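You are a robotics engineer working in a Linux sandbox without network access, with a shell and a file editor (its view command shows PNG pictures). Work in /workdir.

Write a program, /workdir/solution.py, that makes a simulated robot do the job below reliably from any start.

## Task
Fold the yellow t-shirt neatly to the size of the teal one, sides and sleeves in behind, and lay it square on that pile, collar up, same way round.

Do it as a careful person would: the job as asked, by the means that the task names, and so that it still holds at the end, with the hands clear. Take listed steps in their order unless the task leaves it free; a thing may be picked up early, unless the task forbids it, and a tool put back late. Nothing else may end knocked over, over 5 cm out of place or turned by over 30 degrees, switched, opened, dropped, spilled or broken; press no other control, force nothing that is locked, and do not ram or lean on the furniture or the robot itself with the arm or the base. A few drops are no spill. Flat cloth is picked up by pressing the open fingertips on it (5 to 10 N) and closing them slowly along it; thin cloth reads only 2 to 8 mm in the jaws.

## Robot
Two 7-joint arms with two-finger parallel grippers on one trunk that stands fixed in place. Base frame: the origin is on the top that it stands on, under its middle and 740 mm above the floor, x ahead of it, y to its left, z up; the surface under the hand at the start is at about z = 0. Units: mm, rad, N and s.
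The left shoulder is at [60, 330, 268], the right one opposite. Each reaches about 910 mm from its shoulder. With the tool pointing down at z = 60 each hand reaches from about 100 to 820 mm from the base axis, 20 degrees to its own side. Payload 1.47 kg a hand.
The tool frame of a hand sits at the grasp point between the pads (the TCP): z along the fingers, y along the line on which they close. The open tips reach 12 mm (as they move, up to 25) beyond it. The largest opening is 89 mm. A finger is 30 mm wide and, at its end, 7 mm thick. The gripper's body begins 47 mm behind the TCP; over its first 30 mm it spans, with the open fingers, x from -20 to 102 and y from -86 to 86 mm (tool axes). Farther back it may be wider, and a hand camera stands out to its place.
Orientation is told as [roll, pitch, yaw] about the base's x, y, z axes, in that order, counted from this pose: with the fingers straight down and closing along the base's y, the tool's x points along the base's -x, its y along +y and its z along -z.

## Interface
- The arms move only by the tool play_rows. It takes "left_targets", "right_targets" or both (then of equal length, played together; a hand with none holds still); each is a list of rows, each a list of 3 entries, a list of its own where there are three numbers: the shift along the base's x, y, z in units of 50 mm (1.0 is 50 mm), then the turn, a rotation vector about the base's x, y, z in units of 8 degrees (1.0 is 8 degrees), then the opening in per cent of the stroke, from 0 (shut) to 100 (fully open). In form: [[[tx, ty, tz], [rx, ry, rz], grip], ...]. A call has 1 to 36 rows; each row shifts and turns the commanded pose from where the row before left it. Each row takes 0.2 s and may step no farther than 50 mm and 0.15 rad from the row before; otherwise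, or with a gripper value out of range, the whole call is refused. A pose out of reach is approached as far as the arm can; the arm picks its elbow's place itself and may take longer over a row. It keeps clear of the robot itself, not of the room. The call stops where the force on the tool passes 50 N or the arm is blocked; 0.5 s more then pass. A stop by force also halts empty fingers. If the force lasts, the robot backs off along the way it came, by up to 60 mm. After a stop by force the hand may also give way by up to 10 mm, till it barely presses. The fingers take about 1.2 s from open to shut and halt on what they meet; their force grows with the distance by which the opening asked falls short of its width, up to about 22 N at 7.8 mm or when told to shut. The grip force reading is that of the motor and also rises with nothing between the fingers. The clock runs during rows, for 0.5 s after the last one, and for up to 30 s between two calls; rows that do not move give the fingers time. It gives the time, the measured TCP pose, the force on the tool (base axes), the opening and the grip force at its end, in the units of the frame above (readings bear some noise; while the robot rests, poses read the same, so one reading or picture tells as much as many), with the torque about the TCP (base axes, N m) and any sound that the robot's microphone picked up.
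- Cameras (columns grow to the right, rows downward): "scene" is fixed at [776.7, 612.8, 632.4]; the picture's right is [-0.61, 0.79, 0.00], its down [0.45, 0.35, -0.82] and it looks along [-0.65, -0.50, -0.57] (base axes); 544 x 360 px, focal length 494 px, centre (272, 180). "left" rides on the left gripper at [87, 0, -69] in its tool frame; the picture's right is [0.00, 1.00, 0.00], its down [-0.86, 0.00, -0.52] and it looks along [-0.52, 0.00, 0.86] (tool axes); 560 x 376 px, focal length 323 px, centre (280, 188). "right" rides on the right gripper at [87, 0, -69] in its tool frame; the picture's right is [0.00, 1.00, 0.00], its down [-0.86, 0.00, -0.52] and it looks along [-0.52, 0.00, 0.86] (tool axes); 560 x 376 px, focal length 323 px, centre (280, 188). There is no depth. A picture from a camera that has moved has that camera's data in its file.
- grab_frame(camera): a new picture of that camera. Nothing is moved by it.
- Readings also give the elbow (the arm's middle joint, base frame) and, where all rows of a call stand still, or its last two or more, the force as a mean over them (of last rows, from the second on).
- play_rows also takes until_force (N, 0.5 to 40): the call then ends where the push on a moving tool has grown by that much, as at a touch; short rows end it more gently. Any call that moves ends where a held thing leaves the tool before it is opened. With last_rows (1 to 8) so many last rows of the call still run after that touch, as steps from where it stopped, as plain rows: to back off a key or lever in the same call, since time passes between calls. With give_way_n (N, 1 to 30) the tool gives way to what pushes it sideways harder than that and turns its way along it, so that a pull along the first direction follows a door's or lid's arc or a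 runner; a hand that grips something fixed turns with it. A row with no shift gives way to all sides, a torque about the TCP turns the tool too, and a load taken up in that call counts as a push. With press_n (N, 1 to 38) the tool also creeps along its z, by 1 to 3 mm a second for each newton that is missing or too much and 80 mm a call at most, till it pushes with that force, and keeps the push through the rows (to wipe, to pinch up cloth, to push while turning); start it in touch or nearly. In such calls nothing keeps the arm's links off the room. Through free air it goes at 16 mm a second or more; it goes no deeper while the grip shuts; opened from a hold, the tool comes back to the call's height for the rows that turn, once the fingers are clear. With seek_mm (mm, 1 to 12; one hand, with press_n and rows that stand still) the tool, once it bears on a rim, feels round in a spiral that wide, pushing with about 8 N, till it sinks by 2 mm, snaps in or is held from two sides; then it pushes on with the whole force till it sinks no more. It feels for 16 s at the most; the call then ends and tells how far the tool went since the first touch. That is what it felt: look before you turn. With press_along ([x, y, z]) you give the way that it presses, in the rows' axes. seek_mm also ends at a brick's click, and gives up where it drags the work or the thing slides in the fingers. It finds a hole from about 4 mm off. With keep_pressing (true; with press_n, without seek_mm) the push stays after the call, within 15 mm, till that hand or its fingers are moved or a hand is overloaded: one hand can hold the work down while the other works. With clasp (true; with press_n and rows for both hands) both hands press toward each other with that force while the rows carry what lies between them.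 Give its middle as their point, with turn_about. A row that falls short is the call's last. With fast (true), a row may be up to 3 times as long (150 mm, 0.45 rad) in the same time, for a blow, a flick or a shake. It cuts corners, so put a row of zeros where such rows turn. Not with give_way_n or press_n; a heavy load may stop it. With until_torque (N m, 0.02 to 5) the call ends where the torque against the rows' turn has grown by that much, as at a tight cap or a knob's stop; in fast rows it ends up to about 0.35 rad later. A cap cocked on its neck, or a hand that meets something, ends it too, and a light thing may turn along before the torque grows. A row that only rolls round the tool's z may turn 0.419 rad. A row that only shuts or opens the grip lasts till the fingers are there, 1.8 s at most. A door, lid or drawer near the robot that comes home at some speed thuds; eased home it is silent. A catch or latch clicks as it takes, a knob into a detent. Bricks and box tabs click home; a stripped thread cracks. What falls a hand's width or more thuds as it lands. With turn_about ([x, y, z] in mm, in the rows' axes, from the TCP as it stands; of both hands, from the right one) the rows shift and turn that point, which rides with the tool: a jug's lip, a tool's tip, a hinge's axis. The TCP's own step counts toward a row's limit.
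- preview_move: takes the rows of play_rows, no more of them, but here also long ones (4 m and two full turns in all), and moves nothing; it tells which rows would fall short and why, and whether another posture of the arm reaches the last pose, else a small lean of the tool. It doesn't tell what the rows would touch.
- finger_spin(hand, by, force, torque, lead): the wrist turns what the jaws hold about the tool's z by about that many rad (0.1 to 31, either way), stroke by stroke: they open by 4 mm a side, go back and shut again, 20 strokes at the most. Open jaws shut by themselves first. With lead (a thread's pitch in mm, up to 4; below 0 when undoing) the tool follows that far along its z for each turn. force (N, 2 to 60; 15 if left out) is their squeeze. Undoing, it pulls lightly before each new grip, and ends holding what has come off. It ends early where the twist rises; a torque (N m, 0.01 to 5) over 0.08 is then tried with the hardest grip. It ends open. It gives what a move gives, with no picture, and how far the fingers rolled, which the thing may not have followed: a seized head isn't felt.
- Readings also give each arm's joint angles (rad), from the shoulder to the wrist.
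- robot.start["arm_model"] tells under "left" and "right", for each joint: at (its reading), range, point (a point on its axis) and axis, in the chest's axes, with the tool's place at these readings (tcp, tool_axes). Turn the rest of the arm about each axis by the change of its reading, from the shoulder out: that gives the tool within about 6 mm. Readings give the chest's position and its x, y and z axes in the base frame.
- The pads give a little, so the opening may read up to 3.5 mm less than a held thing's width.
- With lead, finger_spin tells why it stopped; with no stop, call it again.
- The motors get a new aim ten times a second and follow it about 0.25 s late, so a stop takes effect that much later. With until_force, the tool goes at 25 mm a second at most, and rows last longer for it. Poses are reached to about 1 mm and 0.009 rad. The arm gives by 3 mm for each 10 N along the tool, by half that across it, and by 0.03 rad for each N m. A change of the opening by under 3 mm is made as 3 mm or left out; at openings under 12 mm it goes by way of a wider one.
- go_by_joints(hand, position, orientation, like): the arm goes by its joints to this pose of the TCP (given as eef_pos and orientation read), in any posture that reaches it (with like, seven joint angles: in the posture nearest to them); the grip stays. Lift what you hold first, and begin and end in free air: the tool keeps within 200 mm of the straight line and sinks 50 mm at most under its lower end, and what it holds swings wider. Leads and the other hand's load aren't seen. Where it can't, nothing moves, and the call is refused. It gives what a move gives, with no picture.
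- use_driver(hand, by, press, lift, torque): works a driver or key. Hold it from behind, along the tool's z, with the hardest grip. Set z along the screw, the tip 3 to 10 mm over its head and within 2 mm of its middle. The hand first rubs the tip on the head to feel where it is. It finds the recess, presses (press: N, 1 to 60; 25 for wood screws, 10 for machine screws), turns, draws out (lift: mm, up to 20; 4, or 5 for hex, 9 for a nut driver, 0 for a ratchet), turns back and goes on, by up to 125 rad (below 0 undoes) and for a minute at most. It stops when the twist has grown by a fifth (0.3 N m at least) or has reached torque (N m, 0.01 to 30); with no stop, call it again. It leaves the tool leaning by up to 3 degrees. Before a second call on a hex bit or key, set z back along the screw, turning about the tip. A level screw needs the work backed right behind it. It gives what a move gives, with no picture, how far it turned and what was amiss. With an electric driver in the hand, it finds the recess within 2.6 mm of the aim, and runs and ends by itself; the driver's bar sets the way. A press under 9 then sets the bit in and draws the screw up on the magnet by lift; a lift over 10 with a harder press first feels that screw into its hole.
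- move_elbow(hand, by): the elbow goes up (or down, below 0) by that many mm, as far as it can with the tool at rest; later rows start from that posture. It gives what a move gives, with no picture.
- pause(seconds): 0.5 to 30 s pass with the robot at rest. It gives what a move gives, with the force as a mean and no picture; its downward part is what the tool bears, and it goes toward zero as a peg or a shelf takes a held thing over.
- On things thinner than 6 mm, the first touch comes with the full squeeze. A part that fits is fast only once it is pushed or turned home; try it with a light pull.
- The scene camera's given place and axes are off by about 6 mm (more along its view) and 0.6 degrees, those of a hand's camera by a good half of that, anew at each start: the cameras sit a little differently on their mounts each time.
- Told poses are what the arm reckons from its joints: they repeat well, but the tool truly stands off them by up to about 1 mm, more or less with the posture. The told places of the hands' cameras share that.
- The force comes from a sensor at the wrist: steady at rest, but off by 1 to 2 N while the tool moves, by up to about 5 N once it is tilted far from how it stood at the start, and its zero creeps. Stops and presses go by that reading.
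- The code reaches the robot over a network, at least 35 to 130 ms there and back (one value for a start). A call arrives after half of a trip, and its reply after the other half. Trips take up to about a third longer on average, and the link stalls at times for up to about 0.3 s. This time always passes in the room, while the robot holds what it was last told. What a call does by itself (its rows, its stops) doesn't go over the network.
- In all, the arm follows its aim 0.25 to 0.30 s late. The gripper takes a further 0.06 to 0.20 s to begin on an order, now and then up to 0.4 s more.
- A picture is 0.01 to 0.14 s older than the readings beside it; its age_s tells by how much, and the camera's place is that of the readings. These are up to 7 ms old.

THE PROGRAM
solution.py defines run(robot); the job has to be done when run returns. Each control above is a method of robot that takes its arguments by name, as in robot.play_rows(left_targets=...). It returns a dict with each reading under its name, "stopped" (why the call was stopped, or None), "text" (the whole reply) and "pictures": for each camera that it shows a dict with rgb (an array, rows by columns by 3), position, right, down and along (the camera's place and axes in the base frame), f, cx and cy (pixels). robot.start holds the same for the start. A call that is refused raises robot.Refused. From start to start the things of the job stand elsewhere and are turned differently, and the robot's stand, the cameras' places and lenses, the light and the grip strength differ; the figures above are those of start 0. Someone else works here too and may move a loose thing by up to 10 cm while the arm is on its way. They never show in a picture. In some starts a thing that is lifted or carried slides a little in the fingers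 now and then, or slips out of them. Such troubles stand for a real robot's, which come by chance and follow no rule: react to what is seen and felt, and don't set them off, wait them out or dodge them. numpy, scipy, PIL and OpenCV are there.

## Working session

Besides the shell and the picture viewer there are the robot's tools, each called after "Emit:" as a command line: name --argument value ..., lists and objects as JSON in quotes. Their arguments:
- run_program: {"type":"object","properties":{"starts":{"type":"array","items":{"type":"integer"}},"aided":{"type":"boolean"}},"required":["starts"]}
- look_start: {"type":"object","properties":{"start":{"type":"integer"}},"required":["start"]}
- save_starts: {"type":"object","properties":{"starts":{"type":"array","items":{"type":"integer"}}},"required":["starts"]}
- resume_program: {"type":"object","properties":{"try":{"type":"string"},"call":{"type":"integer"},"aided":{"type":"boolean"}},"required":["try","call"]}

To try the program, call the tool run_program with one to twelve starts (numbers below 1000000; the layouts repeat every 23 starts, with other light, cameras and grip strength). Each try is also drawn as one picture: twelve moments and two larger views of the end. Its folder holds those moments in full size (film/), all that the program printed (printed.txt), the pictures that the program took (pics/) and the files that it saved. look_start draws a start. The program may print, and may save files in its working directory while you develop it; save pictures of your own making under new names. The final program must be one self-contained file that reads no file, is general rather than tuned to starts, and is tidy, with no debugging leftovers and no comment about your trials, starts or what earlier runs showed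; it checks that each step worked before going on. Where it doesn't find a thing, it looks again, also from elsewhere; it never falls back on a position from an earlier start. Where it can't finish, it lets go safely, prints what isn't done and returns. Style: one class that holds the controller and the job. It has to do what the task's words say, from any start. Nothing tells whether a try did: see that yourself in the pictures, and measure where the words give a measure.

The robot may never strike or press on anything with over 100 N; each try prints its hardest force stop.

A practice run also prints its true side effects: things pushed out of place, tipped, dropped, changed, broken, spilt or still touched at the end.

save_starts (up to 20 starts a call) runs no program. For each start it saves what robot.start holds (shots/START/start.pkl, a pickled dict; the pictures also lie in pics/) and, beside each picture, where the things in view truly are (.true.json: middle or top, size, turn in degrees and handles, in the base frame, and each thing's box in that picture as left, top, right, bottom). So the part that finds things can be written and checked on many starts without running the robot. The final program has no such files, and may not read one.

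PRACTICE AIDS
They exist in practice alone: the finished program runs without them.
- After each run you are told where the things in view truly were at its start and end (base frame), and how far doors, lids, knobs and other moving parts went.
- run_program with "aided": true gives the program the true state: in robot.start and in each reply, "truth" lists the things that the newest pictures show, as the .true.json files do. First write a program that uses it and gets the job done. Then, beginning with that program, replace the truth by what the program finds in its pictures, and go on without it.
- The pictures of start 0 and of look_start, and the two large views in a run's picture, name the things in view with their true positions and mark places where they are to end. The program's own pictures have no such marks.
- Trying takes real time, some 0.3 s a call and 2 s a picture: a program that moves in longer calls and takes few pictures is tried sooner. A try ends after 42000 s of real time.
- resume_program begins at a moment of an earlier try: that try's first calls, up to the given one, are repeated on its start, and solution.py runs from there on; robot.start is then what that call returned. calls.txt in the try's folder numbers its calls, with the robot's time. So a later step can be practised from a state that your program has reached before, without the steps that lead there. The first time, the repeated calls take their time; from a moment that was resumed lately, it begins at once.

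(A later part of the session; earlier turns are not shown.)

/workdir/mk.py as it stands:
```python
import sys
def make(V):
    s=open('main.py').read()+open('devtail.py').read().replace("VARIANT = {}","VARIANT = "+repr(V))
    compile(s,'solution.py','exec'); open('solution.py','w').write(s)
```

View /tmp/s.png

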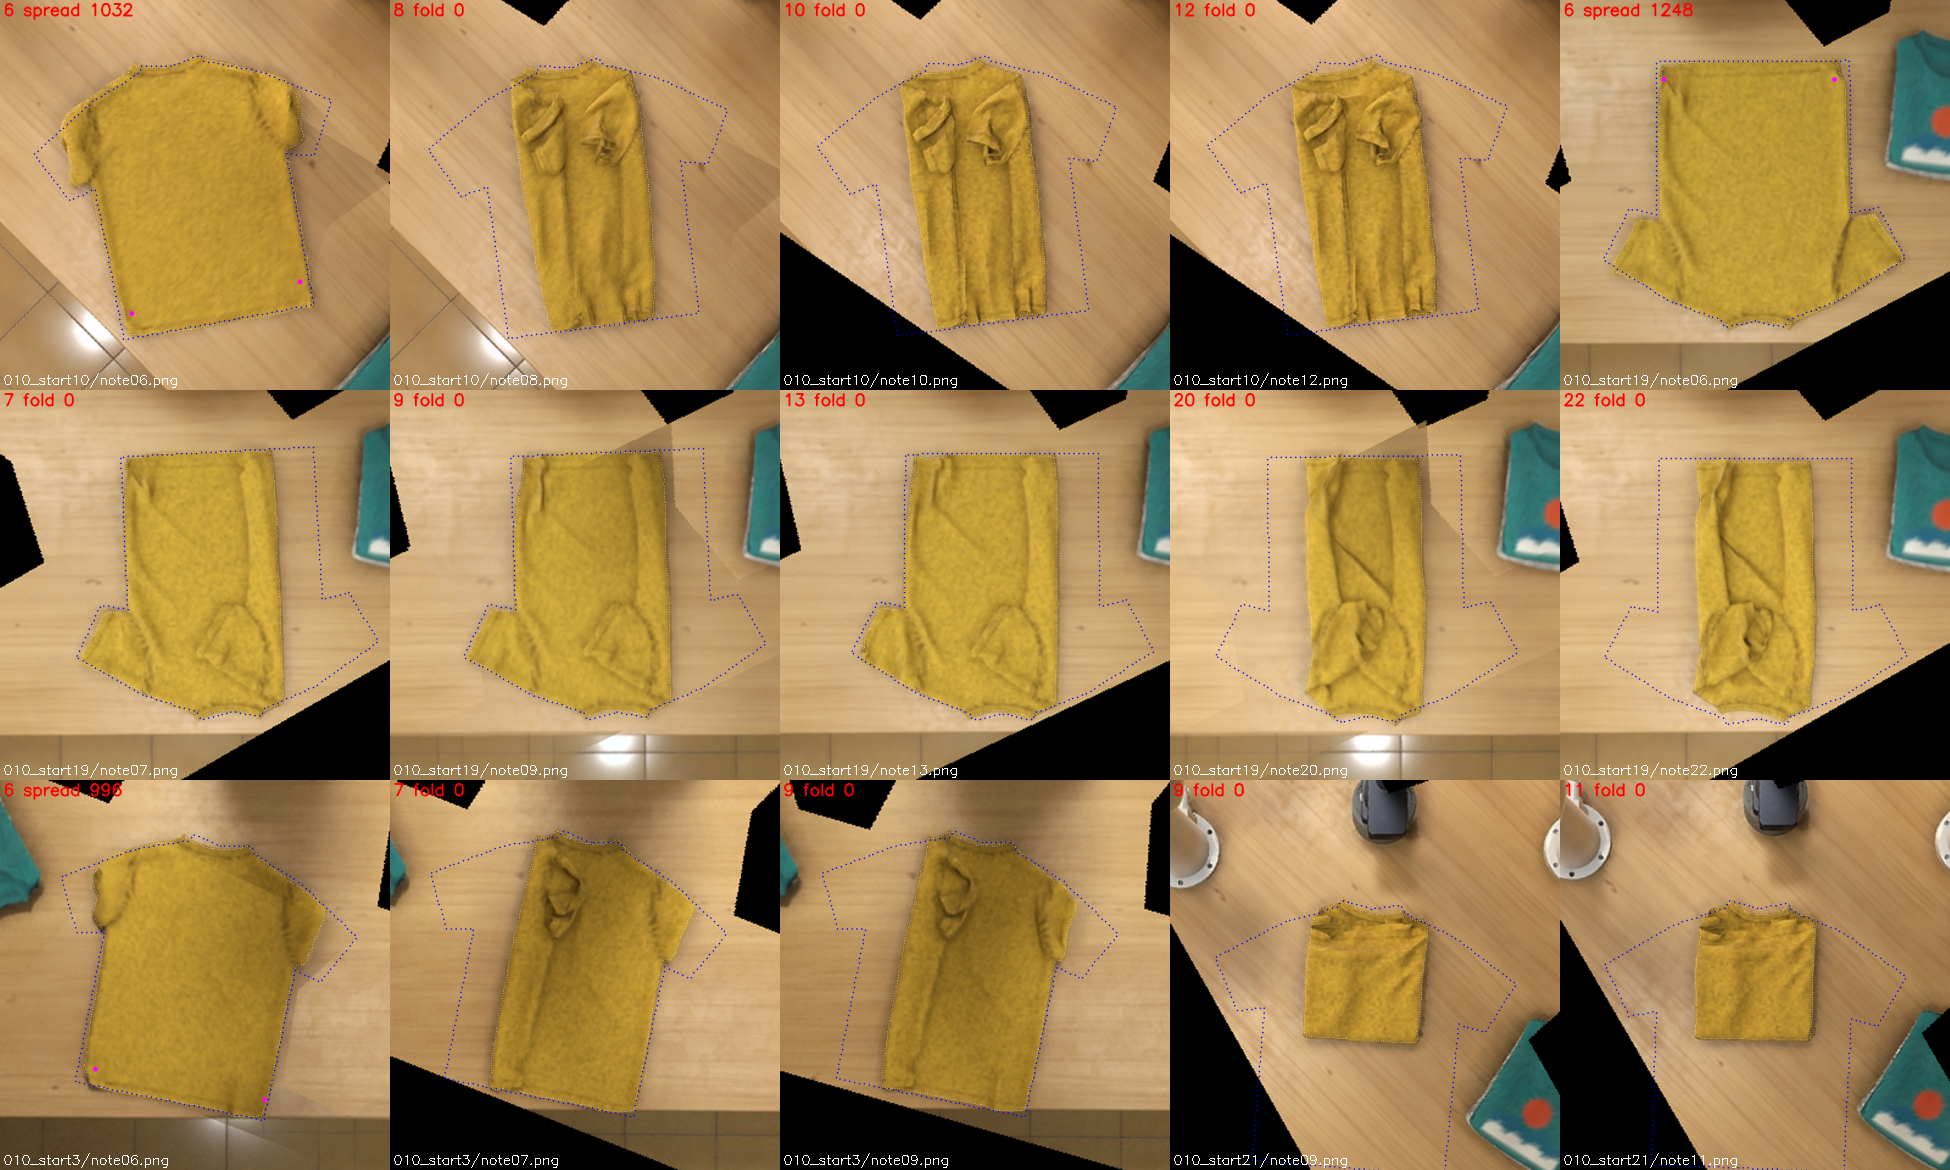

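```bash
cd /workdir && wc -l main.py devtail.py mk.py && sed -n 1,420p main.py
```

```text
 1121 main.py
  132 devtail.py
    4 mk.py
 1257 total
"""Spread the yellow t-shirt, fold it to the size of the teal one and lay it on that pile.

Places and directions on the table are complex numbers, x + iy in mm.  Places on the shirt are
u + iv: u across from its middle, v down from its collar.  A Frame maps the one to the other.
"""
import contextlib
import itertools
from collections import namedtuple

import cv2
import numpy as np
from scipy.spatial import cKDTree
from scipy.spatial.transform import Rotation

HANDS = ("left", "right")
OTHER = {"left": "right", "right": "left"}
SIDE = {"left": 1, "right": -1}
DOWN = np.diag([-1.0, 1.0, -1.0])
STROKE = 89.0
TIP = 24.0
FINGER = 7.0
HOVER = 75.0
PILE_TOP = 42.0
PILE_RIM = 10 + 14j

CELL = 2.0
CORNER = -200 - 900j
GRID = CORNER + CELL * (np.arange(640)[:, None] + 1j * np.arange(1000))

COLLAR, SHOULDER, SLEEVE, CUFF, ARMPIT, HEM = 49 + 0j, 140 + 44j, 248 + 112j, 204 + 196j, 160 + 186j, 158 + 437j
HALF = np.array([10j, COLLAR, 55 + 12j, SHOULDER, SLEEVE, CUFF, ARMPIT, HEM])
PATTERN = np.r_[HALF, -HALF[:0:-1].conj()]

# One half of the table area that the shirt brushes over when it is laid down behind two hands.
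DIAGONAL_DRAPE = np.array([250 + 20j, 170 - 310j])
SLEEVE_DRAPE = np.array([240 + 20j, 240 - 60j, 170 - 90j, 170 - 330j])
SIDE_DRAPE = np.array([190 + 20j, 220 - 300j, 170 - 400j])
HEM_DRAPE = np.array([160 + 20j, 160 - 225j, 215 - 225j, 225 - 360j, 130 - 422j])

Pose = namedtuple("Pose", "at height yaw lean gap", defaults=(None, None, None, None, None))
Grasp = namedtuple("Grasp", "edge out depth gap")
Plan = namedtuple("Plan", "grasps level flight carry")
Lay = namedtuple("Lay", "cost grasps frame side span drape")
View = namedtuple("View", "seen cloth ink teal rim")


class Hitch(Exception):
    """A step did not work out."""


class Frame(namedtuple("Frame", "origin turn")):
    def world(self, w):
        return self.origin + self.turn * w

    def local(self, z):
        return (z - self.origin) / self.turn


def unit(z):
    return z / np.maximum(np.abs(z), 1e-9)


def along(z, direction):
    return (z * np.conj(direction)).real


def across(z, direction):
    return (z * np.conj(direction)).imag


def flank(w, side):
    return side * np.real(w) + 1j * np.imag(w)


def xy(z):
    return np.stack([np.real(z), np.imag(z)], -1)


def nearest(angle, to, period=2 * np.pi):
    return to + (angle - to + period / 2) % period - period / 2


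def short(margin, wanted=0.0):
    return np.maximum(wanted - margin, 0.0)


def pinch_cost(margin):
    return short(margin, 12) + 0.1 * short(margin, 70)


def best_few(cost, frames, count):
    """Indices of the cheapest frames that differ clearly from one another."""
    cost, found = cost.copy(), []
    for _ in range(count):
        found.append(cost.argmin())
        cost[np.abs(frames.origin - frames.origin[found[-1]]) + 150 * np.abs(frames.turn - frames.turn[found[-1]]) < 80] = np.inf
    return found


def off_segment(z, a, b):
    return np.abs(a + (b - a) * np.clip(((z - a) / (b - a + 1e-9)).real, 0, 1) - z)


def trace(polygon, step):
    """Evenly spaced points round a closed polygon."""
    loop = np.r_[polygon, polygon[:1]]
    length = np.r_[0, np.cumsum(np.abs(np.diff(loop)))]
    return np.interp(np.arange(0, length[-1] - step / 2, step), length, loop)


def cells(z):
    k = (np.asarray(z) - CORNER) / CELL
    return (np.rint(k.real).astype(int).clip(0, GRID.shape[0] - 1),
            np.rint(k.imag).astype(int).clip(0, GRID.shape[1] - 1))


def paint(polygon):
    rows, columns = cells(polygon)
    return cv2.fillPoly(np.zeros(GRID.shape, np.uint8), [np.c_[columns, rows].astype(np.int32)], 1) > 0


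def morph(mask, operation, size):
    disc = cv2.getStructuringElement(cv2.MORPH_ELLIPSE, (int(size / CELL) | 1,) * 2)
    return cv2.morphologyEx(mask.astype(np.uint8), operation, disc) > 0


def outline(mask):
    """The anticlockwise rim of the largest patch in a map, or None."""
    contours = cv2.findContours(mask.astype(np.uint8), cv2.RETR_EXTERNAL, cv2.CHAIN_APPROX_NONE)[0]
    contour = max(contours, key=cv2.contourArea, default=None)
    if contour is None or cv2.contourArea(contour) * CELL ** 2 < 900:
        return None
    rim = GRID[contour[:, 0, 1], contour[:, 0, 0]]
    rim = (np.roll(rim, 1) + rim + np.roll(rim, -1)) / 3
    return trace(rim if across(np.roll(rim, -1), rim).sum() > 0 else rim[::-1], 4.0)


def corners(rim, reach=7, least=0.6):
    """Place, outward direction and sharpness of the convex corners of a rim."""
    ahead, behind = unit(np.roll(rim, -reach) - rim), unit(rim - np.roll(rim, reach))
    bend = np.angle(ahead * behind.conj())
    peak = np.max([np.roll(bend, k) for k in range(-reach, reach + 1)], axis=0)
    return [(rim[k], unit(behind[k] - ahead[k]), bend[k]) for k in np.nonzero((bend == peak) & (bend > least))[0]]


def register(rim, shape, frame, limits=(30, 20, 14, 10, 8, 8)):
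    """Move a frame so that the polygon lies on the rim; gives the frame and the rim points that agree."""
    points = trace(shape, 4.0)
    tangents, tree = unit(np.roll(points, -1) - np.roll(points, 1)), cKDTree(xy(points))
    heading = unit(np.roll(rim, -3) - np.roll(rim, 3))
    for limit in limits:
        w = frame.local(rim)
        distance, k = tree.query(xy(w))
        agree = (distance < limit) & (along(heading / frame.turn, tangents[k]) > 0.9)
        if agree.sum() < 10:
            break
        w, k = w[agree], k[agree]
        middle, normal = w.mean(), 1j * tangents[k]
        system = np.c_[normal.real, normal.imag, along(1j * (w - middle), normal) / 100]
        step = np.linalg.solve(system.T @ system + np.eye(3), system.T @ along(w - points[k], normal))
        twist = np.exp(1j * step[2] / 100)
        frame = Frame(frame.world(middle * (1 - twist) + step[0] + 1j * step[1]), frame.turn * twist)
    return frame, agree


class ShirtFolder:
    PRESS = 7.0
    SIDE_GRASP = (20.0, 34.0)
    HEM_GRASP = (24.0, 40.0)
    PACKET_GRASP = (45.0, 65.0)
    PACKET_WIPE = 0.0
    CORNER_GRASP = (34.0, 50.0)
    TOGETHER = True
    WIPE = 1.0
    ROLL = 0.0
    ARC = 0.33
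    ALLOW = 3.0
    TWO_HALF = True
    HALF_END = 1
    HALF_ALLOW = 6.0
    HALF_ARC = 0.3
    HALF_WIPE = 1.0
    LEAN = 0.0
    STACK = (1,)
    END = -1
    PEEL = 110.0
    OVERSHOOT = 0.0
    DRAG = 5.0
    DROP = 22.0
    MISFIT = 45.0
    STEPS = 30

    def __init__(self, robot):
        self.robot = robot
        self.state = robot.start
        self.base = {h: complex(*robot.start["arm_model"][h]["point"][0][:2]) for h in HANDS}
        self.gap = {h: STROKE for h in HANDS}
        self.holding = set()
        self.edges = []
        self.pile = None
        self.size = None
        self.view = None
        self.spot = None
        self.ends = []
        self.draws = 0
        self.lays = 0
        self.restarts = 0
        self.frame = None
        self.folds = []

    # ------------------------------------------------------------------ moving

    def bearing(self, hand, at):
        return np.angle(at - self.base[hand])

    def tool(self, hand):
        """Measured place and rotation of the tool frame."""
        turn = Rotation.from_euler("xyz", self.state[hand + "_orientation"]).as_matrix() @ DOWN
        return np.array(self.state[hand + "_eef_pos"], float), turn

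    def pose(self, hand):
        """Measured pose: the fingertips' place, the side the camera is on and the way the fingers lean."""
        place, turn = self.tool(hand)
        tip = place + TIP * turn[:, 2]
        at = complex(*tip[:2])
        lean = unit(complex(*turn[:2, 2])) * np.arccos(np.clip(-turn[2, 2], -1, 1))
        upright = Rotation.from_rotvec([-lean.imag, lean.real, 0]).apply(turn[:, 0])
        wound = self.bearing(hand, at) + SIDE[hand] * self.state[hand + "_joint angles"][6]
        return Pose(at, tip[2], nearest(np.arctan2(upright[1], upright[0]), wound), lean, self.gap[hand])

    @staticmethod
    def tool_at(pose):
        turn = Rotation.from_rotvec([pose.lean.imag, -pose.lean.real, 0]) * Rotation.from_euler("z", pose.yaw + np.pi)
        turn = turn.as_matrix() @ DOWN
        return np.r_[xy(pose.at), pose.height] - TIP * turn[:, 2], turn

    def stretch_lean(self, hand, at, height):
        """The least outward lean of the fingers with which the arm reaches a place."""
        lean = np.radians(np.arange(0, 71))
        out = abs(at - self.base[hand]) - 271 * np.sin(lean) - 76 * np.cos(lean)
        up = height - 268 + 271 * np.cos(lean) - 76 * np.sin(lean)
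        return lean[np.argmin(np.maximum(np.hypot(out, up), 615))] * unit(at - self.base[hand])

    def complete(self, hand, path):
        """Fill what the poses of a path leave open from the pose before; the lean comes from the reach."""
        poses = [self.pose(hand)]
        for pose in path:
            lean = pose.lean
            pose = Pose(*(old if new is None else new for new, old in zip(pose, poses[-1])))
            if lean is None:
                pose = pose._replace(lean=self.stretch_lean(hand, pose.at, pose.height))
            poses.append(pose)
        return poses

    def rows(self, paths, step, turn, dwell=0):
        """Rows for play_rows that take the hands along paths of equally many poses."""
        poses = {h: self.complete(h, path) for h, path in paths.items()}
        rows = {h: [] for h in paths}
        last = {h: self.tool(h) for h in paths}
        for k in range(len(next(iter(paths.values())))):
            legs = {h: (poses[h][k], poses[h][k + 1]) for h in paths}
            count = int(max(max(np.hypot(abs(b.at - a.at), b.height - a.height) / step,
                                (abs(b.yaw - a.yaw) + abs(b.lean - a.lean)) / turn) for a, b in legs.values())) + 1
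            for (h, (a, b)), share in itertools.product(legs.items(), np.arange(1, count + 1) / count):
                place, rotation = self.tool_at(Pose(*(p + (q - p) * share for p, q in zip(a, b))))
                spin = Rotation.from_matrix(rotation @ last[h][1].T).as_rotvec(degrees=True)
                rows[h].append([((place - last[h][0]) / 50).tolist(), (spin / 8).tolist(), float(b.gap / STROKE * 100)])
                last[h] = place, rotation
        return {h: r + [[[0, 0, 0], [0, 0, 0], r[-1][2]]] * dwell for h, r in rows.items()}

    def play(self, rows, **options):
        for k in range(0, len(next(iter(rows.values()))), 36):
            part = {h: r[k:k + 36] for h, r in rows.items()}
            self.state = self.robot.play_rows(**{h + "_targets": r for h, r in part.items()}, **options)
            self.gap.update({h: r[-1][2] * STROKE / 100 for h, r in part.items()})
            if self.state["stopped"]:
                if "until_force" in options:
                    return
                raise Hitch(self.state["stopped"])

    def move(self, paths, step=45.0, dwell=0, **options):
        """Follow the paths; checks that the hands arrived and still hold what they held."""
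        goals = {h: self.complete(h, path)[-1] for h, path in paths.items()}
        self.play(self.rows(paths, step, 0.135, dwell), **options)
        for hand in self.holding:
            if self.gap[hand] == 0 and self.state[hand + "_gripper_width"] < 0.7:
                raise Hitch(f"the cloth slipped from the {hand} hand")
        for hand, goal in goals.items():
            if not options and abs(self.pose(hand).at - goal.at) > 30:
                raise Hitch(f"the {hand} hand fell short")

    def feasible(self, paths):
        rows = self.rows(paths, 400.0, 1.0)
        try:
            reply = self.robot.preview_move(**{h + "_targets": r[:36] for h, r in rows.items()})
        except self.robot.Refused:
            return True
        return "fall short" not in reply["text"]

    def swing(self, hand, start, end, heights):
        """Poses at the given heights on the way from one place to another, round the arm's base and the mast."""
        base, poses = self.base[hand], []
        for k, height in enumerate(heights):
            share = (k + 1) / (len(heights) + 1)
            radius = np.interp(share, (0, 1), (abs(start - base), abs(end - base)))
            angle = np.interp(share, (0, 1), (self.bearing(hand, start), self.bearing(hand, end)))
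            at = base + max(radius, 250) * np.exp(1j * angle)
            poses.append(Pose(max(at.real, min(170, 340 - 1.2 * abs(at.imag))) + 1j * at.imag, height))
        return poses

    def flight(self, hand, goal):
        """Poses that take a hand to a goal, well above the table."""
        now, goal = self.pose(hand), self.complete(hand, [goal])[-1]
        path, shares = [Pose(height=max(now.height, HOVER + 25), lean=now.lean)], np.array([1, 2]) / 3
        heights = np.maximum(now.height + (goal.height - now.height) * shares, HOVER + 45)
        for share, pose in zip(shares, self.swing(hand, now.at, goal.at, heights)):
            lean = max(now.lean + (goal.lean - now.lean) * share, self.stretch_lean(hand, *pose[:2]), key=abs)
            path.append(pose._replace(yaw=now.yaw + (goal.yaw - now.yaw) * share, lean=lean, gap=goal.gap))
        return path + [goal]

    def rest(self, hand):
        angle = SIDE[hand] * np.radians(50)
        return Pose(self.base[hand] + 310 * np.exp(1j * angle), 300.0, angle, 0j, STROKE)

    def approach(self, goals, then=None):
        """Flight paths to the goals if they, and the paths to follow, can be run; an idle hand makes way."""
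        paths = {h: self.flight(h, goal) + (then[h] if then else []) for h, goal in goals.items()}
        idle = [h for h in HANDS if h not in goals and h not in self.holding]
        for hand in idle:
            paths[hand] = self.flight(hand, self.rest(hand)) + [Pose()] * (len(paths[OTHER[hand]]) - 4)
        return {h: path[:4] for h, path in paths.items()} if self.feasible(paths) else None

    def fly(self, goals):
        paths = self.approach(goals)
        if paths is None and not self.holding:
            self.park()
            paths = self.approach(goals)
        if paths is None:
            raise Hitch("no clear way for the arms")
        self.move(paths)

    def park(self):
        """Take both hands out of the way and the elbows up."""
        for hands in (HANDS, HANDS[:1], HANDS[1:], HANDS[:1]):
            paths = {h: self.flight(h, self.rest(h)) for h in hands if abs(self.pose(h).at - self.rest(h).at) > 20}
            if paths and self.feasible(paths):
                self.move(paths)
        for hand in HANDS:
            with contextlib.suppress(self.robot.Refused):
                self.state = self.robot.move_elbow(hand=hand, by=300)

    # ------------------------------------------------------------------ seeing

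    def picture(self, hand, level=0.0):
        """Maps of one camera's colours on the plane at a height, and of where they are valid."""
        shot = self.robot.grab_frame(camera=hand)["pictures"][hand]
        rgb = np.asarray(shot["rgb"], np.float32)
        rays = np.dstack([GRID.real, GRID.imag, np.full(GRID.shape, level)]) - shot["position"]
        depth = np.maximum(rays @ shot["along"], 1.0)
        columns = (shot["cx"] - 0.5 + shot["f"] * (rays @ shot["right"]) / depth).astype(np.float32)
        rows = (shot["cy"] - 0.5 + shot["f"] * (rays @ shot["down"]) / depth).astype(np.float32)
        free = np.ones(rgb.shape[:2], np.float32)
        if self.gap[hand] < STROKE - 5:
            free[212:] = 0
        finger = np.array([[0, 376], [30, 340], [100, 232], [160, 232], [182, 310], [155, 376]])
        cv2.fillPoly(free, [finger, finger * [-1, 1] + [rgb.shape[1], 0]], 0)
        return cv2.remap(rgb, columns, rows, cv2.INTER_LINEAR) + 4, cv2.remap(free, columns, rows, cv2.INTER_LINEAR) > 0.99

    def interpret(self, pictures):
        """Sort the colours of pictures into yellow cloth, its print and the teal shirt."""
        votes, count = np.zeros((3,) + GRID.shape), 0
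        for rgb, valid in pictures:
            red, green, blue = np.log(cv2.GaussianBlur(rgb, (0, 0), 0.7)).transpose(2, 0, 1)
            warmth, yellowness = red - green, green - blue - 0.7 * (red - green)
            wood = valid & (warmth > 0.05) & (yellowness < 0.55)
            level = np.clip(np.median(yellowness[wood]), 0.15, 0.4) if wood.any() else 0.28
            lit = np.maximum(red, green) > np.log(45)
            yellow = (yellowness > level + 0.33) & (warmth > 0.03) & (red > np.log(28))
            ink = lit & (((warmth > 0.62) & (yellowness < 0.3)) | (green - blue < 0.24))
            votes += np.stack([yellow, ink, (warmth < -0.3) & (green > np.log(30))]) * valid
            count = count + valid
        yellow, ink, teal = votes > 0.49 * np.maximum(count, 1)
        yellow = morph(yellow & (self.on_table(GRID) > -12), cv2.MORPH_OPEN, 6)
        ink &= morph(yellow, cv2.MORPH_CLOSE, 64)
        rim = outline(morph(yellow | ink, cv2.MORPH_CLOSE, 10))
        cloth = np.zeros(GRID.shape, bool) if rim is None else paint(rim)
        return View(count > 0, cloth, ink & cloth, teal & ~cloth, rim)

    def lookout(self, hand, at, height, back=40.0):
        """A pose, so far back towards the arm's base, from which the camera sees a place above the fingers."""
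        base, out = self.base[hand], unit(at - self.base[hand])
        spot = base + np.clip(abs(at - base) - back, 260, 640) * out
        spot = max(spot.real, min(200, 400 - 1.2 * abs(spot.imag))) + 1j * spot.imag
        sight = at - spot - 42 * out
        lean = np.radians(22) * out + unit(sight) * np.arctan2(abs(sight), height + 120)
        lean += out * short(along(lean, out), abs(self.stretch_lean(hand, spot, height)))
        return Pose(spot, height, self.bearing(hand, at), lean, STROKE)

    def nearer_hand(self, at):
        return min(HANDS, key=lambda h: abs(abs(at - self.base[h]) - 400))

    def look(self, at, level=3.0, height=500.0):
        """Map the shirt round a place, from further poses for as long as part of it is out of sight."""
        hand, pictures = self.nearer_hand(at), []
        for attempt in range(4):
            self.fly({hand: self.lookout(hand, at, height)})
            pictures.append(self.picture(hand, level))
            view = self.view = self.interpret(pictures)
            if view.rim is None:
                break
            hidden = morph(view.cloth, cv2.MORPH_DILATE, 16) & ~view.seen
            if not hidden.any():
                break
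            at = GRID[hidden].mean() + 70j * unit(at - self.base[hand]) * (attempt - 1) * (attempt > 0)
        return view

    def survey(self):
        """Look over the whole table for its edges, the pile and the shirt."""
        pictures, views = [], []
        for spot, lean in ((340 + 200j, 31), (310 + 560j, 35), (570 + 200j, 40)):
```

```bash
cd /workdir && sed -n 420,800p main.py
```

```text
        for spot, lean in ((340 + 200j, 31), (310 + 560j, 35), (570 + 200j, 40)):
            spots = {"left": spot, "right": spot.conjugate()}
            self.fly({h: Pose(at, 480.0, self.bearing(h, at), np.radians(lean) * unit(at - self.base[h]), STROKE)
                      for h, at in spots.items()})
            pictures += [self.picture(h) for h in HANDS]
        self.edges = []
        self.find_edges(pictures, [self.interpret([p]) for p in pictures])
        view = self.interpret(pictures)
        teal = outline(view.teal & (self.on_table(GRID) > 0))
        if teal is None or view.rim is None:
            raise Hitch("the shirt or the pile is not to be seen")
        self.find_pile(teal.mean())
        self.spot = view.rim.mean()

    def find_edges(self, pictures, views):
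        """The table's edges are the long straight lines where the brightness falls away from the robot."""
        places, falls = [], []
        for (rgb, valid), view in zip(pictures, views):
            light = cv2.GaussianBlur(cv2.medianBlur(np.log(rgb[::2, ::2, 0]), 5), (0, 0), 1)
            fall = -(np.gradient(light, axis=0) + 1j * np.gradient(light, axis=1))
            bare = morph(valid, cv2.MORPH_ERODE, 36) & ~morph(view.cloth | view.teal, cv2.MORPH_DILATE, 70)
            keep = bare[::2, ::2] & (np.abs(fall) > 0.02)
            places.append(GRID[::2, ::2][keep])
            falls.append(unit(fall[keep]) * np.minimum(np.abs(fall[keep]) / 0.05, 1))
        places, falls = np.concatenate(places), np.concatenate(falls)

        def strongest(normal):
            distance, vote = along(places, normal), along(falls, normal)
            keep = (np.abs(vote) > 0.96 * np.abs(falls)) & (distance > 250) & (self.on_table(places) > -20)
            votes = np.convolve(np.bincount((distance[keep] / 4).astype(int), vote[keep], 400), np.ones(3), "same")
            return votes.max(), normal, 4.0 * votes.argmax() + 2

        _, normal, distance = max((strongest(np.exp(1j * a)) for a in np.radians(np.arange(-120, 121))), key=lambda e: e[0])
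        self.edges.append((normal, distance))
        for side in (1j, -1j, -1):
            votes, side_normal, side_distance = strongest(normal * side)
            if votes > 150:
                self.edges.append((side_normal, side_distance))

    def find_pile(self, at):
        """Measure the top shirt of the pile; its frame has its middle at 0 and its collar towards -v."""
        hand = self.nearer_hand(at)
        for back in (40, 100, -20):
            self.fly({hand: self.lookout(hand, at, 330.0, back)})
            rgb, valid = self.picture(hand, PILE_TOP - 4)
            view = self.interpret([(rgb, valid)])
            rim = outline(morph(view.teal & (self.on_table(GRID) > -20), cv2.MORPH_CLOSE, 12))
            if rim is None:
                continue
            hull = cv2.convexHull(xy(rim).astype(np.float32))
            top, at = paint(hull[:, 0] @ [1, 1j]), rim.mean()
            if (morph(top, cv2.MORPH_DILATE, 12) & ~valid).any():
                continue
            middle, size, angle = cv2.minAreaRect(hull)
            middle, turn = complex(*middle), np.exp(1j * np.radians(angle))
            printed = GRID[morph(top, cv2.MORPH_ERODE, 24) & ~view.teal & ~view.cloth]
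            if min(size) < 150 or not len(printed):
                continue
            quarter = max(range(4), key=lambda k: ((printed.mean() - middle) / (turn * 1j ** k)).imag)
            self.pile = Frame(middle, turn * 1j ** quarter)
            self.size = complex(*(size[::-1] if quarter % 2 else size)) + PILE_RIM
            return
        if self.pile is None:
            raise Hitch("the pile cannot be measured")

    def recognise(self, ends):
        """Score and frame of the best fit of the pattern: to all the cloth, or to what lies behind the ends let go last."""
        view = self.view
        if ends:
            line = unit(ends[1] - ends[0])
            line *= np.sign(across(GRID[view.cloth].mean() - ends[0], line))
        inner = GRID[paint(500 + PATTERN)][::37] - 500
        inner = inner[np.abs(inner.real) < 150]
        rim = view.rim[self.on_table(view.rim) > 6]
        best = (-np.inf, None)
        for (place, out, _), (corner, bisector, _) in itertools.product(corners(view.rim), corners(trace(PATTERN, 4.0), least=1.1)):
            frame, agree = register(rim, PATTERN, Frame(place - out / bisector * corner, out / bisector))
            spots = frame.world(inner)
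            missing = (self.on_table(spots) > 6) & ~view.cloth[cells(spots)]
            score = agree.sum() - missing.sum()
            if ends:
                score = max(score, agree[across(rim - ends[0], line) > 25].sum() - missing[across(spots - ends[0], line) > 50].sum())
            if 4.0 * score > best[0]:
                best = (4.0 * score, frame)
        return best

    # ------------------------------------------------------------------ room and reach

    def on_table(self, z):
        return np.min([distance - along(z, normal) for normal, distance in self.edges] or [np.abs(z) * 0 + 999], axis=0)

    def off_pile(self, z):
        w = self.pile.local(z)
        x, y = np.abs(w.real) - self.size.real / 2, np.abs(w.imag) - self.size.imag / 2
        return np.hypot(np.maximum(x, 0), np.maximum(y, 0)) + np.minimum(np.maximum(x, y), 0) - 8

    def clear(self, z):
        """Distance from the robot's own feet and from the pile."""
        return np.min([self.off_pile(z), np.abs(z - 10) - 55] + [np.abs(z - base) - 65 for base in self.base.values()], axis=0)

    def brushing(self, frame, half):
        """How far cloth would reach into the pile if it covered a symmetric polygon."""
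        rim = trace(np.r_[half, -half[::-1].conj()], 50.0)
        return short(np.min([self.off_pile(frame.world(w)) for w in np.r_[rim, (rim[::4] + rim.mean()) / 2]], axis=0), 10)

    def reach(self, hand, z, far=740.0):
        radius = np.abs(z - self.base[hand])
        return np.min([radius - 205, far - radius, np.abs(z) - 130, np.abs(z - self.base[OTHER[hand]]) - 230,
                       np.real(z) - np.minimum(110, 180 - 1.2 * SIDE[hand] * np.imag(z))], axis=0)

    def pinchable(self, hand, z):
        return np.min([self.reach(hand, z), self.on_table(z) - 22, self.clear(z) - 18], axis=0)

    def apart(self, left, right):
        """By how much the arms clear each other with their hands at these places."""
        a, b = self.base["left"], self.base["right"]
        gap = np.minimum(off_segment(left, b, right), off_segment(right, a, left))
        crossed = (across(b - a, left - a) * across(right - a, left - a) < 0) & \
                  (across(a - b, right - b) * across(left - b, right - b) < 0)
        return np.where(crossed, -gap, gap) - 125

    def by_both(self, left, right):
        return np.min([self.pinchable("left", left), self.pinchable("right", right), self.apart(left, right)], axis=0)

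    def by_either(self, *places):
        return np.max([np.min([self.pinchable(h, z) for z in places], axis=0) for h in HANDS], axis=0)

    def by_pair(self, *stages):
        """Margin of the better way to give two hands the pairs of places, one pair after the other."""
        return np.maximum(np.min([self.by_both(a, b) for a, b in stages], axis=0),
                          np.min([self.by_both(b, a) for a, b in stages], axis=0))

    @staticmethod
    def placements():
        x, y, angle = np.meshgrid(np.arange(60, 720, 15), np.arange(-450, 451, 15), np.radians(np.arange(0, 360, 10)))
        return Frame((x + 1j * y).ravel(), np.exp(1j * angle.ravel()))

    # ------------------------------------------------------------------ handling cloth

    def yaws(self, hand, path, closings, slack):
        """Yaws along a path that close the jaws along the given lines, or within slack of them, the best first."""
        bearings = np.array([self.bearing(hand, pose.at) for pose in path])
        chain = [np.angle(1j * closings[0])]
        for closing in closings[1:]:
            chain.append(nearest(np.angle(1j * closing), chain[-1], np.pi))
        twists = sorted((np.array(chain) + k * np.pi - bearings for k in range(-2, 3)), key=lambda t: np.abs(t).max())
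        limit = 3.0 - min(slack, 1) / 2
        return [bearings + np.r_[t[0], np.clip(t[1:], -limit, limit)] for t in twists if abs(t[0]) < 3.0 and np.abs(t).max() < 3.0 + slack]

    @staticmethod
    def hands_clear(left, right):
        """Whether the grippers and their cameras keep off each other in two poses."""
        parts, radii = np.array([0, 80, 40j, -40j]), np.array([52, 30, 26, 26])
        a, b = (pose.at + np.exp(1j * pose.yaw) * parts for pose in (left, right))
        return (np.abs(a[:, None] - b) > radii[:, None] + radii + 8).all()

    @staticmethod
    def jaw(grasp):
        """Where the fingers meet when they have pinched up the cloth."""
        return grasp.edge - grasp.out * (grasp.depth - FINGER)

    def plan_take(self, grasps, carry, closings, level=0.0, slack=0.0):
        """The flight to some grasps and the carry that is to follow, with yaws that the arms can run, or None."""
        paths = {h: [Pose(g.edge + g.out * (g.gap / 2 + FINGER / 2 - g.depth), level, gap=g.gap)] + carry.get(h, [])
                 for h, g in grasps.items()}
        for hand, grasp in grasps.items():
            tips = paths[hand][0].at + grasp.out * ((grasp.gap / 2 + FINGER) * np.array([[1], [-1]]) + [15j, -15j])
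            if not level and self.off_pile(tips).min() < 2:
                return None
        for choice in itertools.product(*(self.yaws(h, paths[h], [g.out] + closings.get(h, []), slack) for h, g in grasps.items())):
            turned = {h: [p._replace(yaw=y) for p, y in zip(paths[h], yaws)] for h, yaws in zip(grasps, choice)}
            if len(grasps) == 2 and not all(self.hands_clear(*poses) for poses in zip(*turned.values())):
                continue
            flight = self.approach({h: path[0]._replace(height=level + HOVER) for h, path in turned.items()}, turned)
            if flight:
                return Plan(grasps, level, flight, {h: [p._replace(gap=0.0) for p in path[1:]] for h, path in turned.items()})
        return None

    def take(self, plan, thickness, trust):
        """Fly to the grasps, correct them from close by as far as that can be trusted, and pinch; gives the corrections."""
        grasps, level, flight, _ = plan
        self.move(flight)
        errors = {h: self.sight(h, grasps[h].edge, level + thickness / 2) for h in grasps}
        errors = {h: unit(error) * min(abs(error), trust) for h, error in errors.items()}
        self.move({h: [Pose(flight[h][-1].at + errors[h], level + thickness + 25)] + [Pose(height=level + thickness + rest) for rest in (12, 4, 0)]
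                   for h in grasps})
        self.pinch(grasps)
        return errors

    def sight(self, hand, spot, level):
        """From close by, how far the edge of the cloth lies from where the map has it."""
        close = self.interpret([self.picture(hand, level)])
        row, column = cells(spot)
        maps = [np.pad((2 * view.cloth - 1.0) * view.seen, size)[row:row + 2 * size + 1, column:column + 2 * size + 1]
                for view, size in ((close, 38), (self.view, 25))]
        match = cv2.matchTemplate(*(m.astype(np.float32) for m in maps), cv2.TM_CCORR)
        area = cv2.matchTemplate(*(np.abs(m).astype(np.float32) for m in maps), cv2.TM_CCORR)
        shifts = CELL * (np.arange(-13, 14)[:, None] + 1j * np.arange(-13, 14))
        match = match / np.maximum(area, 500) - 0.002 * np.abs(shifts)
        if match.max() < 0.55:
            raise Hitch("the shirt is not where it was")
        return shifts.flat[match.argmax()]

    def pinch(self, grasps):
        """Press the open tips on the table and sweep the outer finger up to the inner one."""
        still = {h: [[[0, 0, 0], [0, 0, 0], float(g.gap / STROKE * 100)]] * 4 for h, g in grasps.items()}
        for _ in range(6):
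            self.play(still, press_n=self.PRESS)
            if min(self.state[h + "_contact_force"][2] for h in grasps) > self.PRESS / 2:
                break
        rows = {}
        for hand, grasp in grasps.items():
            shift = [*(xy(-grasp.out * (grasp.gap / 2 - FINGER / 2)) / 5 / 50).tolist(), 0]
            rows[hand] = [[shift, [0, 0, 0], float(gap / STROKE * 100)] for gap in np.linspace(grasp.gap, 0, 6)[1:]]
            rows[hand] += [[[0, 0, 0], [0, 0, 0], 0]] * 2
        self.play(rows, press_n=self.PRESS)
        self.holding |= set(grasps)
        if min(self.state[h + "_gripper_width"] for h in grasps) < 0.7:
            raise Hitch("the fingers caught no cloth")

    def release(self, tabs):
        """Open the jaws and stroke each pinched-up tab flat, the way and length given."""
        self.holding -= set(tabs)
        poses = {h: self.pose(h) for h in tabs}
        self.move({h: [Pose(lean=p.lean, gap=30.0)] for h, p in poses.items()}, dwell=1)
        self.move({h: [Pose(p.at + tabs[h], p.height + 3, lean=p.lean), Pose(height=p.height + HOVER, lean=p.lean)]
                   for h, p in poses.items()}, step=30.0)

    def let_go(self):
        """Lay down whatever still hangs from a hand, open the jaws and raise the hands."""
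        held = [h for h in self.holding if self.state[h + "_gripper_width"] > 0.7 and self.pose(h).height > 70]
        self.holding = set(held[:1])
        free = [h for h in HANDS if h not in self.holding]
        with contextlib.suppress(Hitch):
            self.move({h: [Pose(lean=self.pose(h).lean, gap=45.0)] for h in free}, dwell=2)
            for hand in held[:1]:
                self.move({OTHER[hand]: self.flight(OTHER[hand], self.rest(OTHER[hand]))})
                self.draw_out(hand)
        self.holding = set()
        with contextlib.suppress(Hitch):
            self.move({h: [Pose(lean=self.pose(h).lean, gap=45.0)] for h in HANDS}, dwell=2)
            self.park()

    # ------------------------------------------------------------------ spreading

    def tip_grasp(self, tip):
        inner = GRID[self.view.cloth & (np.abs(GRID - tip) < 45)].mean()
        return Grasp(tip, unit(tip - inner), *self.CORNER_GRASP)

    def tips(self):
        """Grasps at the tips of the cloth, those that stand out most first."""
        middle = GRID[self.view.cloth].mean()
        found = sorted(corners(self.view.rim, least=0.4), key=lambda c: -abs(c[0] - middle) - 30 * c[2])
        return [self.tip_grasp(place) for place, _, _ in found]

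    def lanes(self, hand):
        """The best few strips of table along which a hand can draw out the shirt, each as start and end."""
        lanes = self.placements()
        keep = self.pinchable(hand, lanes.world(270)) > -30
        lanes = Frame(lanes.origin[keep], lanes.turn[keep])
        start, end = lanes.world(-270), lanes.world(270)
        cost = 2 * short(self.reach(hand, start, 700), 20) + 2 * short(self.reach(hand, lanes.origin), 20)
        cost += 2 * pinch_cost(self.pinchable(hand, end)) + 0.02 * np.abs(lanes.origin - 400)
        for length in (300, 400, 500):
            tail = lanes.world(270 - length)
            cost += pinch_cost(self.by_pair((end, tail)) if length > 450 else self.by_either(tail))
            cost += 0.5 * (short(self.on_table(tail), 110) + short(self.clear(tail), 100))
        cost += 0.5 * (short(self.on_table(start), 60) + short(self.clear(lanes.world(110)), 60))
        cost += 2 * self.brushing(Frame(end, -1j * lanes.turn), np.array([30, 95 - 300j, 95 - 560j]))
        return [(start[k], end[k]) for k in best_few(cost, lanes, 4)]

    def draw_out(self, hand, grasp=None):
        """Let the shirt hang from one hand and draw it out on the table; False if the arm cannot."""
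        now = self.pose(hand)
        at = self.jaw(grasp) if grasp else now.at
        for start, end in self.lanes(hand):
            lift = at + 0.3 * (self.spot - at) if self.reach(hand, at + 0.3 * (self.spot - at)) > 0 else at
            path = [Pose(at, max(now.height * (not grasp), 200.0)), Pose(lift, 520.0)] + self.swing(hand, lift, start, (590.0, 590.0))
            path += [Pose(start, 590.0), Pose(start, 520.0), Pose(end + 0.15 * (start - end), 70.0), Pose(end, 10.0)]
            if grasp:
                closings = [grasp.out * unit((p.at - self.base[hand]) / (at - self.base[hand])) for p in path]
                plan = self.plan_take({hand: grasp}, {hand: path}, {hand: closings}, slack=9.0)
                if plan is None:
                    continue
                self.take(plan, 20.0, 8.0)
                path = plan.carry[hand]
            else:
                twist = np.clip(now.yaw - self.bearing(hand, at), -2.5, 2.5)
                path = [p._replace(yaw=self.bearing(hand, p.at) + twist) for p in path]
                if not self.feasible({hand: path}):
                    continue
            self.move({hand: path[:5]}, dwell=2)
            self.move({hand: path[5:]})
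            self.ends, self.spot = [end], end + 0.45 * (start - end)
            self.release({hand: 20 * unit(end - start)})
            return True
        return False

    def open_out(self, wanted):
        """Draw the shirt out by the first of the wanted grasps, or else of its tips, that a hand can get."""
        options = [(g, h) for g in wanted + self.tips() for h in sorted(HANDS, key=lambda h: -self.pinchable(h, g.edge))]
        options.sort(key=lambda o: short(self.pinchable(o[1], o[0].edge), -10) // 15)
        if not any(self.plan_take({hand: grasp}, {}, {}) and self.draw_out(hand, grasp) for grasp, hand in options[:12]):
            raise Hitch("no tip of the shirt is in reach")

    def triangle_cost(self, lay):
        """How badly a shirt laid out by a hem corner and a sleeve would lie for the next grasp."""
        cost = 0
        for side in (1, -1):
            tip, end = lay.world(side * 110 - 285j), lay.world(-side * 235)
            cost += pinch_cost(self.by_pair((tip, end))) + short(self.on_table(tip), 45) + 0.5 * short(self.clear(lay.world(side * 190 - 150j)), 10)
        return cost

    def hem_cost(self, lay):
        """How badly a shirt laid out by its sleeves would lie for taking its hem."""
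        a, b = lay.world(160 - 325j), lay.world(-160 - 325j)
        return 2 * pinch_cost(self.by_pair((a, b)) - 10) + sum(0.5 * short(self.clear(lay.world(w)), 10) for w in (-160j, 160 - 160j, -160 - 160j, -325j))

    def folding_cost(self, shirt):
        """How badly a flat shirt would lie for folding."""
        rim = [shirt.world(w) for w in trace(PATTERN, 60.0)]
        cost = sum(0.5 * short(self.clear(z), 8) + 0.12 * short(self.on_table(z), 8) for z in rim)
        for side in (1, -1):
            moves = [[shirt.world(flank(w, side)) for w in pair] for pair in ((SLEEVE - 10, SLEEVE - 290), (HEM - 25j, HEM - 25j - 115))]
            cost += sum(pinch_cost(self.by_either(*move)) for move in moves)
            cost += 0.1 * np.minimum(short(self.by_pair(*zip(*moves))), 100)
        line = shirt.turn * np.sign(shirt.turn.imag + 1e-6)
        for v in (30, 230, HEM.imag - 10):
            left, right = (shirt.world(1j * v) + SIDE[h] * 74 * line for h in HANDS)
            cost += 2 * short(self.by_both(left, right), 12)
            cost += sum(200 * short(2.7 - np.abs(np.angle(SIDE[h] * line / (z - self.base[h])))) for h, z in zip(HANDS, (left, right)))
        return cost + short(self.by_either(shirt.world(235j)), 15)

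    def plan_lay(self, grasps, span, drape, cost_of, sides=(1, -1)):
        """The best few ways to lay down the shirt when it hangs from two grasps.

        A lay's frame has the held ends at -span/2 and span/2 and the cloth at negative v; the left
        hand is at side * span/2.
        """
        plans, everywhere, length = [], self.placements(), -drape[-1].imag
        now = [self.jaw(grasps[h]) for h in HANDS]
        for side in sides:
            left, right = (everywhere.world(s * span / 2) for s in (side, -side))
            keep = np.nonzero(self.by_both(left, right) > -45)[0]
            lay, left, right = Frame(everywhere.origin[keep], everywhere.turn[keep]), left[keep], right[keep]
            cost = 3 * pinch_cost(self.by_both(left, right)) + cost_of(lay) + 0.02 * np.abs(lay.world(-0.5j * length) - 400)
            cost += 3 * self.brushing(lay, drape) + 0.4 * self.brushing(lay, drape[-2:] - 60j)
            left, right = (z - 1j * lay.turn * (length + 20) for z in (left, right))
            cost += 2 * (short(self.reach("left", left, 790)) + short(self.reach("right", right, 790)))
            cost += sum(short(self.apart(*self.between(now, (left, right), share)), 50) for share in (0.35, 0.7, 1))
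            cost += 4 * np.abs(np.angle((left - right) / (now[0] - now[1]))) + short(self.by_both(*now), 5)
            plans += [Lay(cost[k], grasps, Frame(lay.origin[k], lay.turn[k]), side, span, drape) for k in best_few(cost, lay, 3)]
        return sorted(plans, key=lambda plan: plan.cost)

    @staticmethod
    def between(start, end, share):
        """A pair of places part of the way from one pair to another."""
        middle = (sum(start) + (sum(end) - sum(start)) * share) / 2
        a, b = start[0] - start[1], end[0] - end[1]
        half = (np.abs(a) + (np.abs(b) - np.abs(a)) * share) / 2 * np.exp(1j * (np.angle(a) + (np.angle(b) - np.angle(a)) * share))
        return middle + half, middle - half

    def lay_out(self, lay, spare=0.0):
        """Lift the shirt by two places, pull the spare length out of it and lay it down; False if the arms cannot."""
        _, grasps, frame, side, span, drape = lay
        way, line, length = 1j * frame.turn, side * frame.turn, -drape[-1].imag
        ends = frame.origin + line * (span - spare) / 2 * np.array([1, -1])
        for run_up in np.arange(length + 90, length - 40, -10):
            if min(self.reach(h, end - way * run_up, 780) for h, end in zip(HANDS, ends)) > 15 and \
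                    (run_up < length + 20 or not self.brushing(frame, drape[-2:] + 1j * (length - run_up))):
                break
        now, paths, closings = [self.jaw(grasps[h]) for h in HANDS], {}, {}
        lifts = [(self.between(now, ends - way * run_up, share), (length + 85) * rise)
                 for share, rise in ((0, 0.3), (0.12, 0.9), (0.55, 1), (1, 1))]
        for k, hand in enumerate(HANDS):
            touch = ends[k] - way * (run_up - 10)
            paths[hand] = [Pose(pair[k], height) for pair, height in lifts]
            paths[hand] += [Pose(touch, length - 20), Pose(touch + way * (length - 90), 70.0), Pose(ends[k] - way * 25, 22.0), Pose(ends[k], 7.0)]
            closings[hand] = [1j * (pair[0] - pair[1]) for pair, _ in lifts] + [way] * 2 + [way + SIDE[hand] * line] * 2
        plan = self.plan_take(grasps, paths, closings, slack=1.5)
        if plan is None:
```

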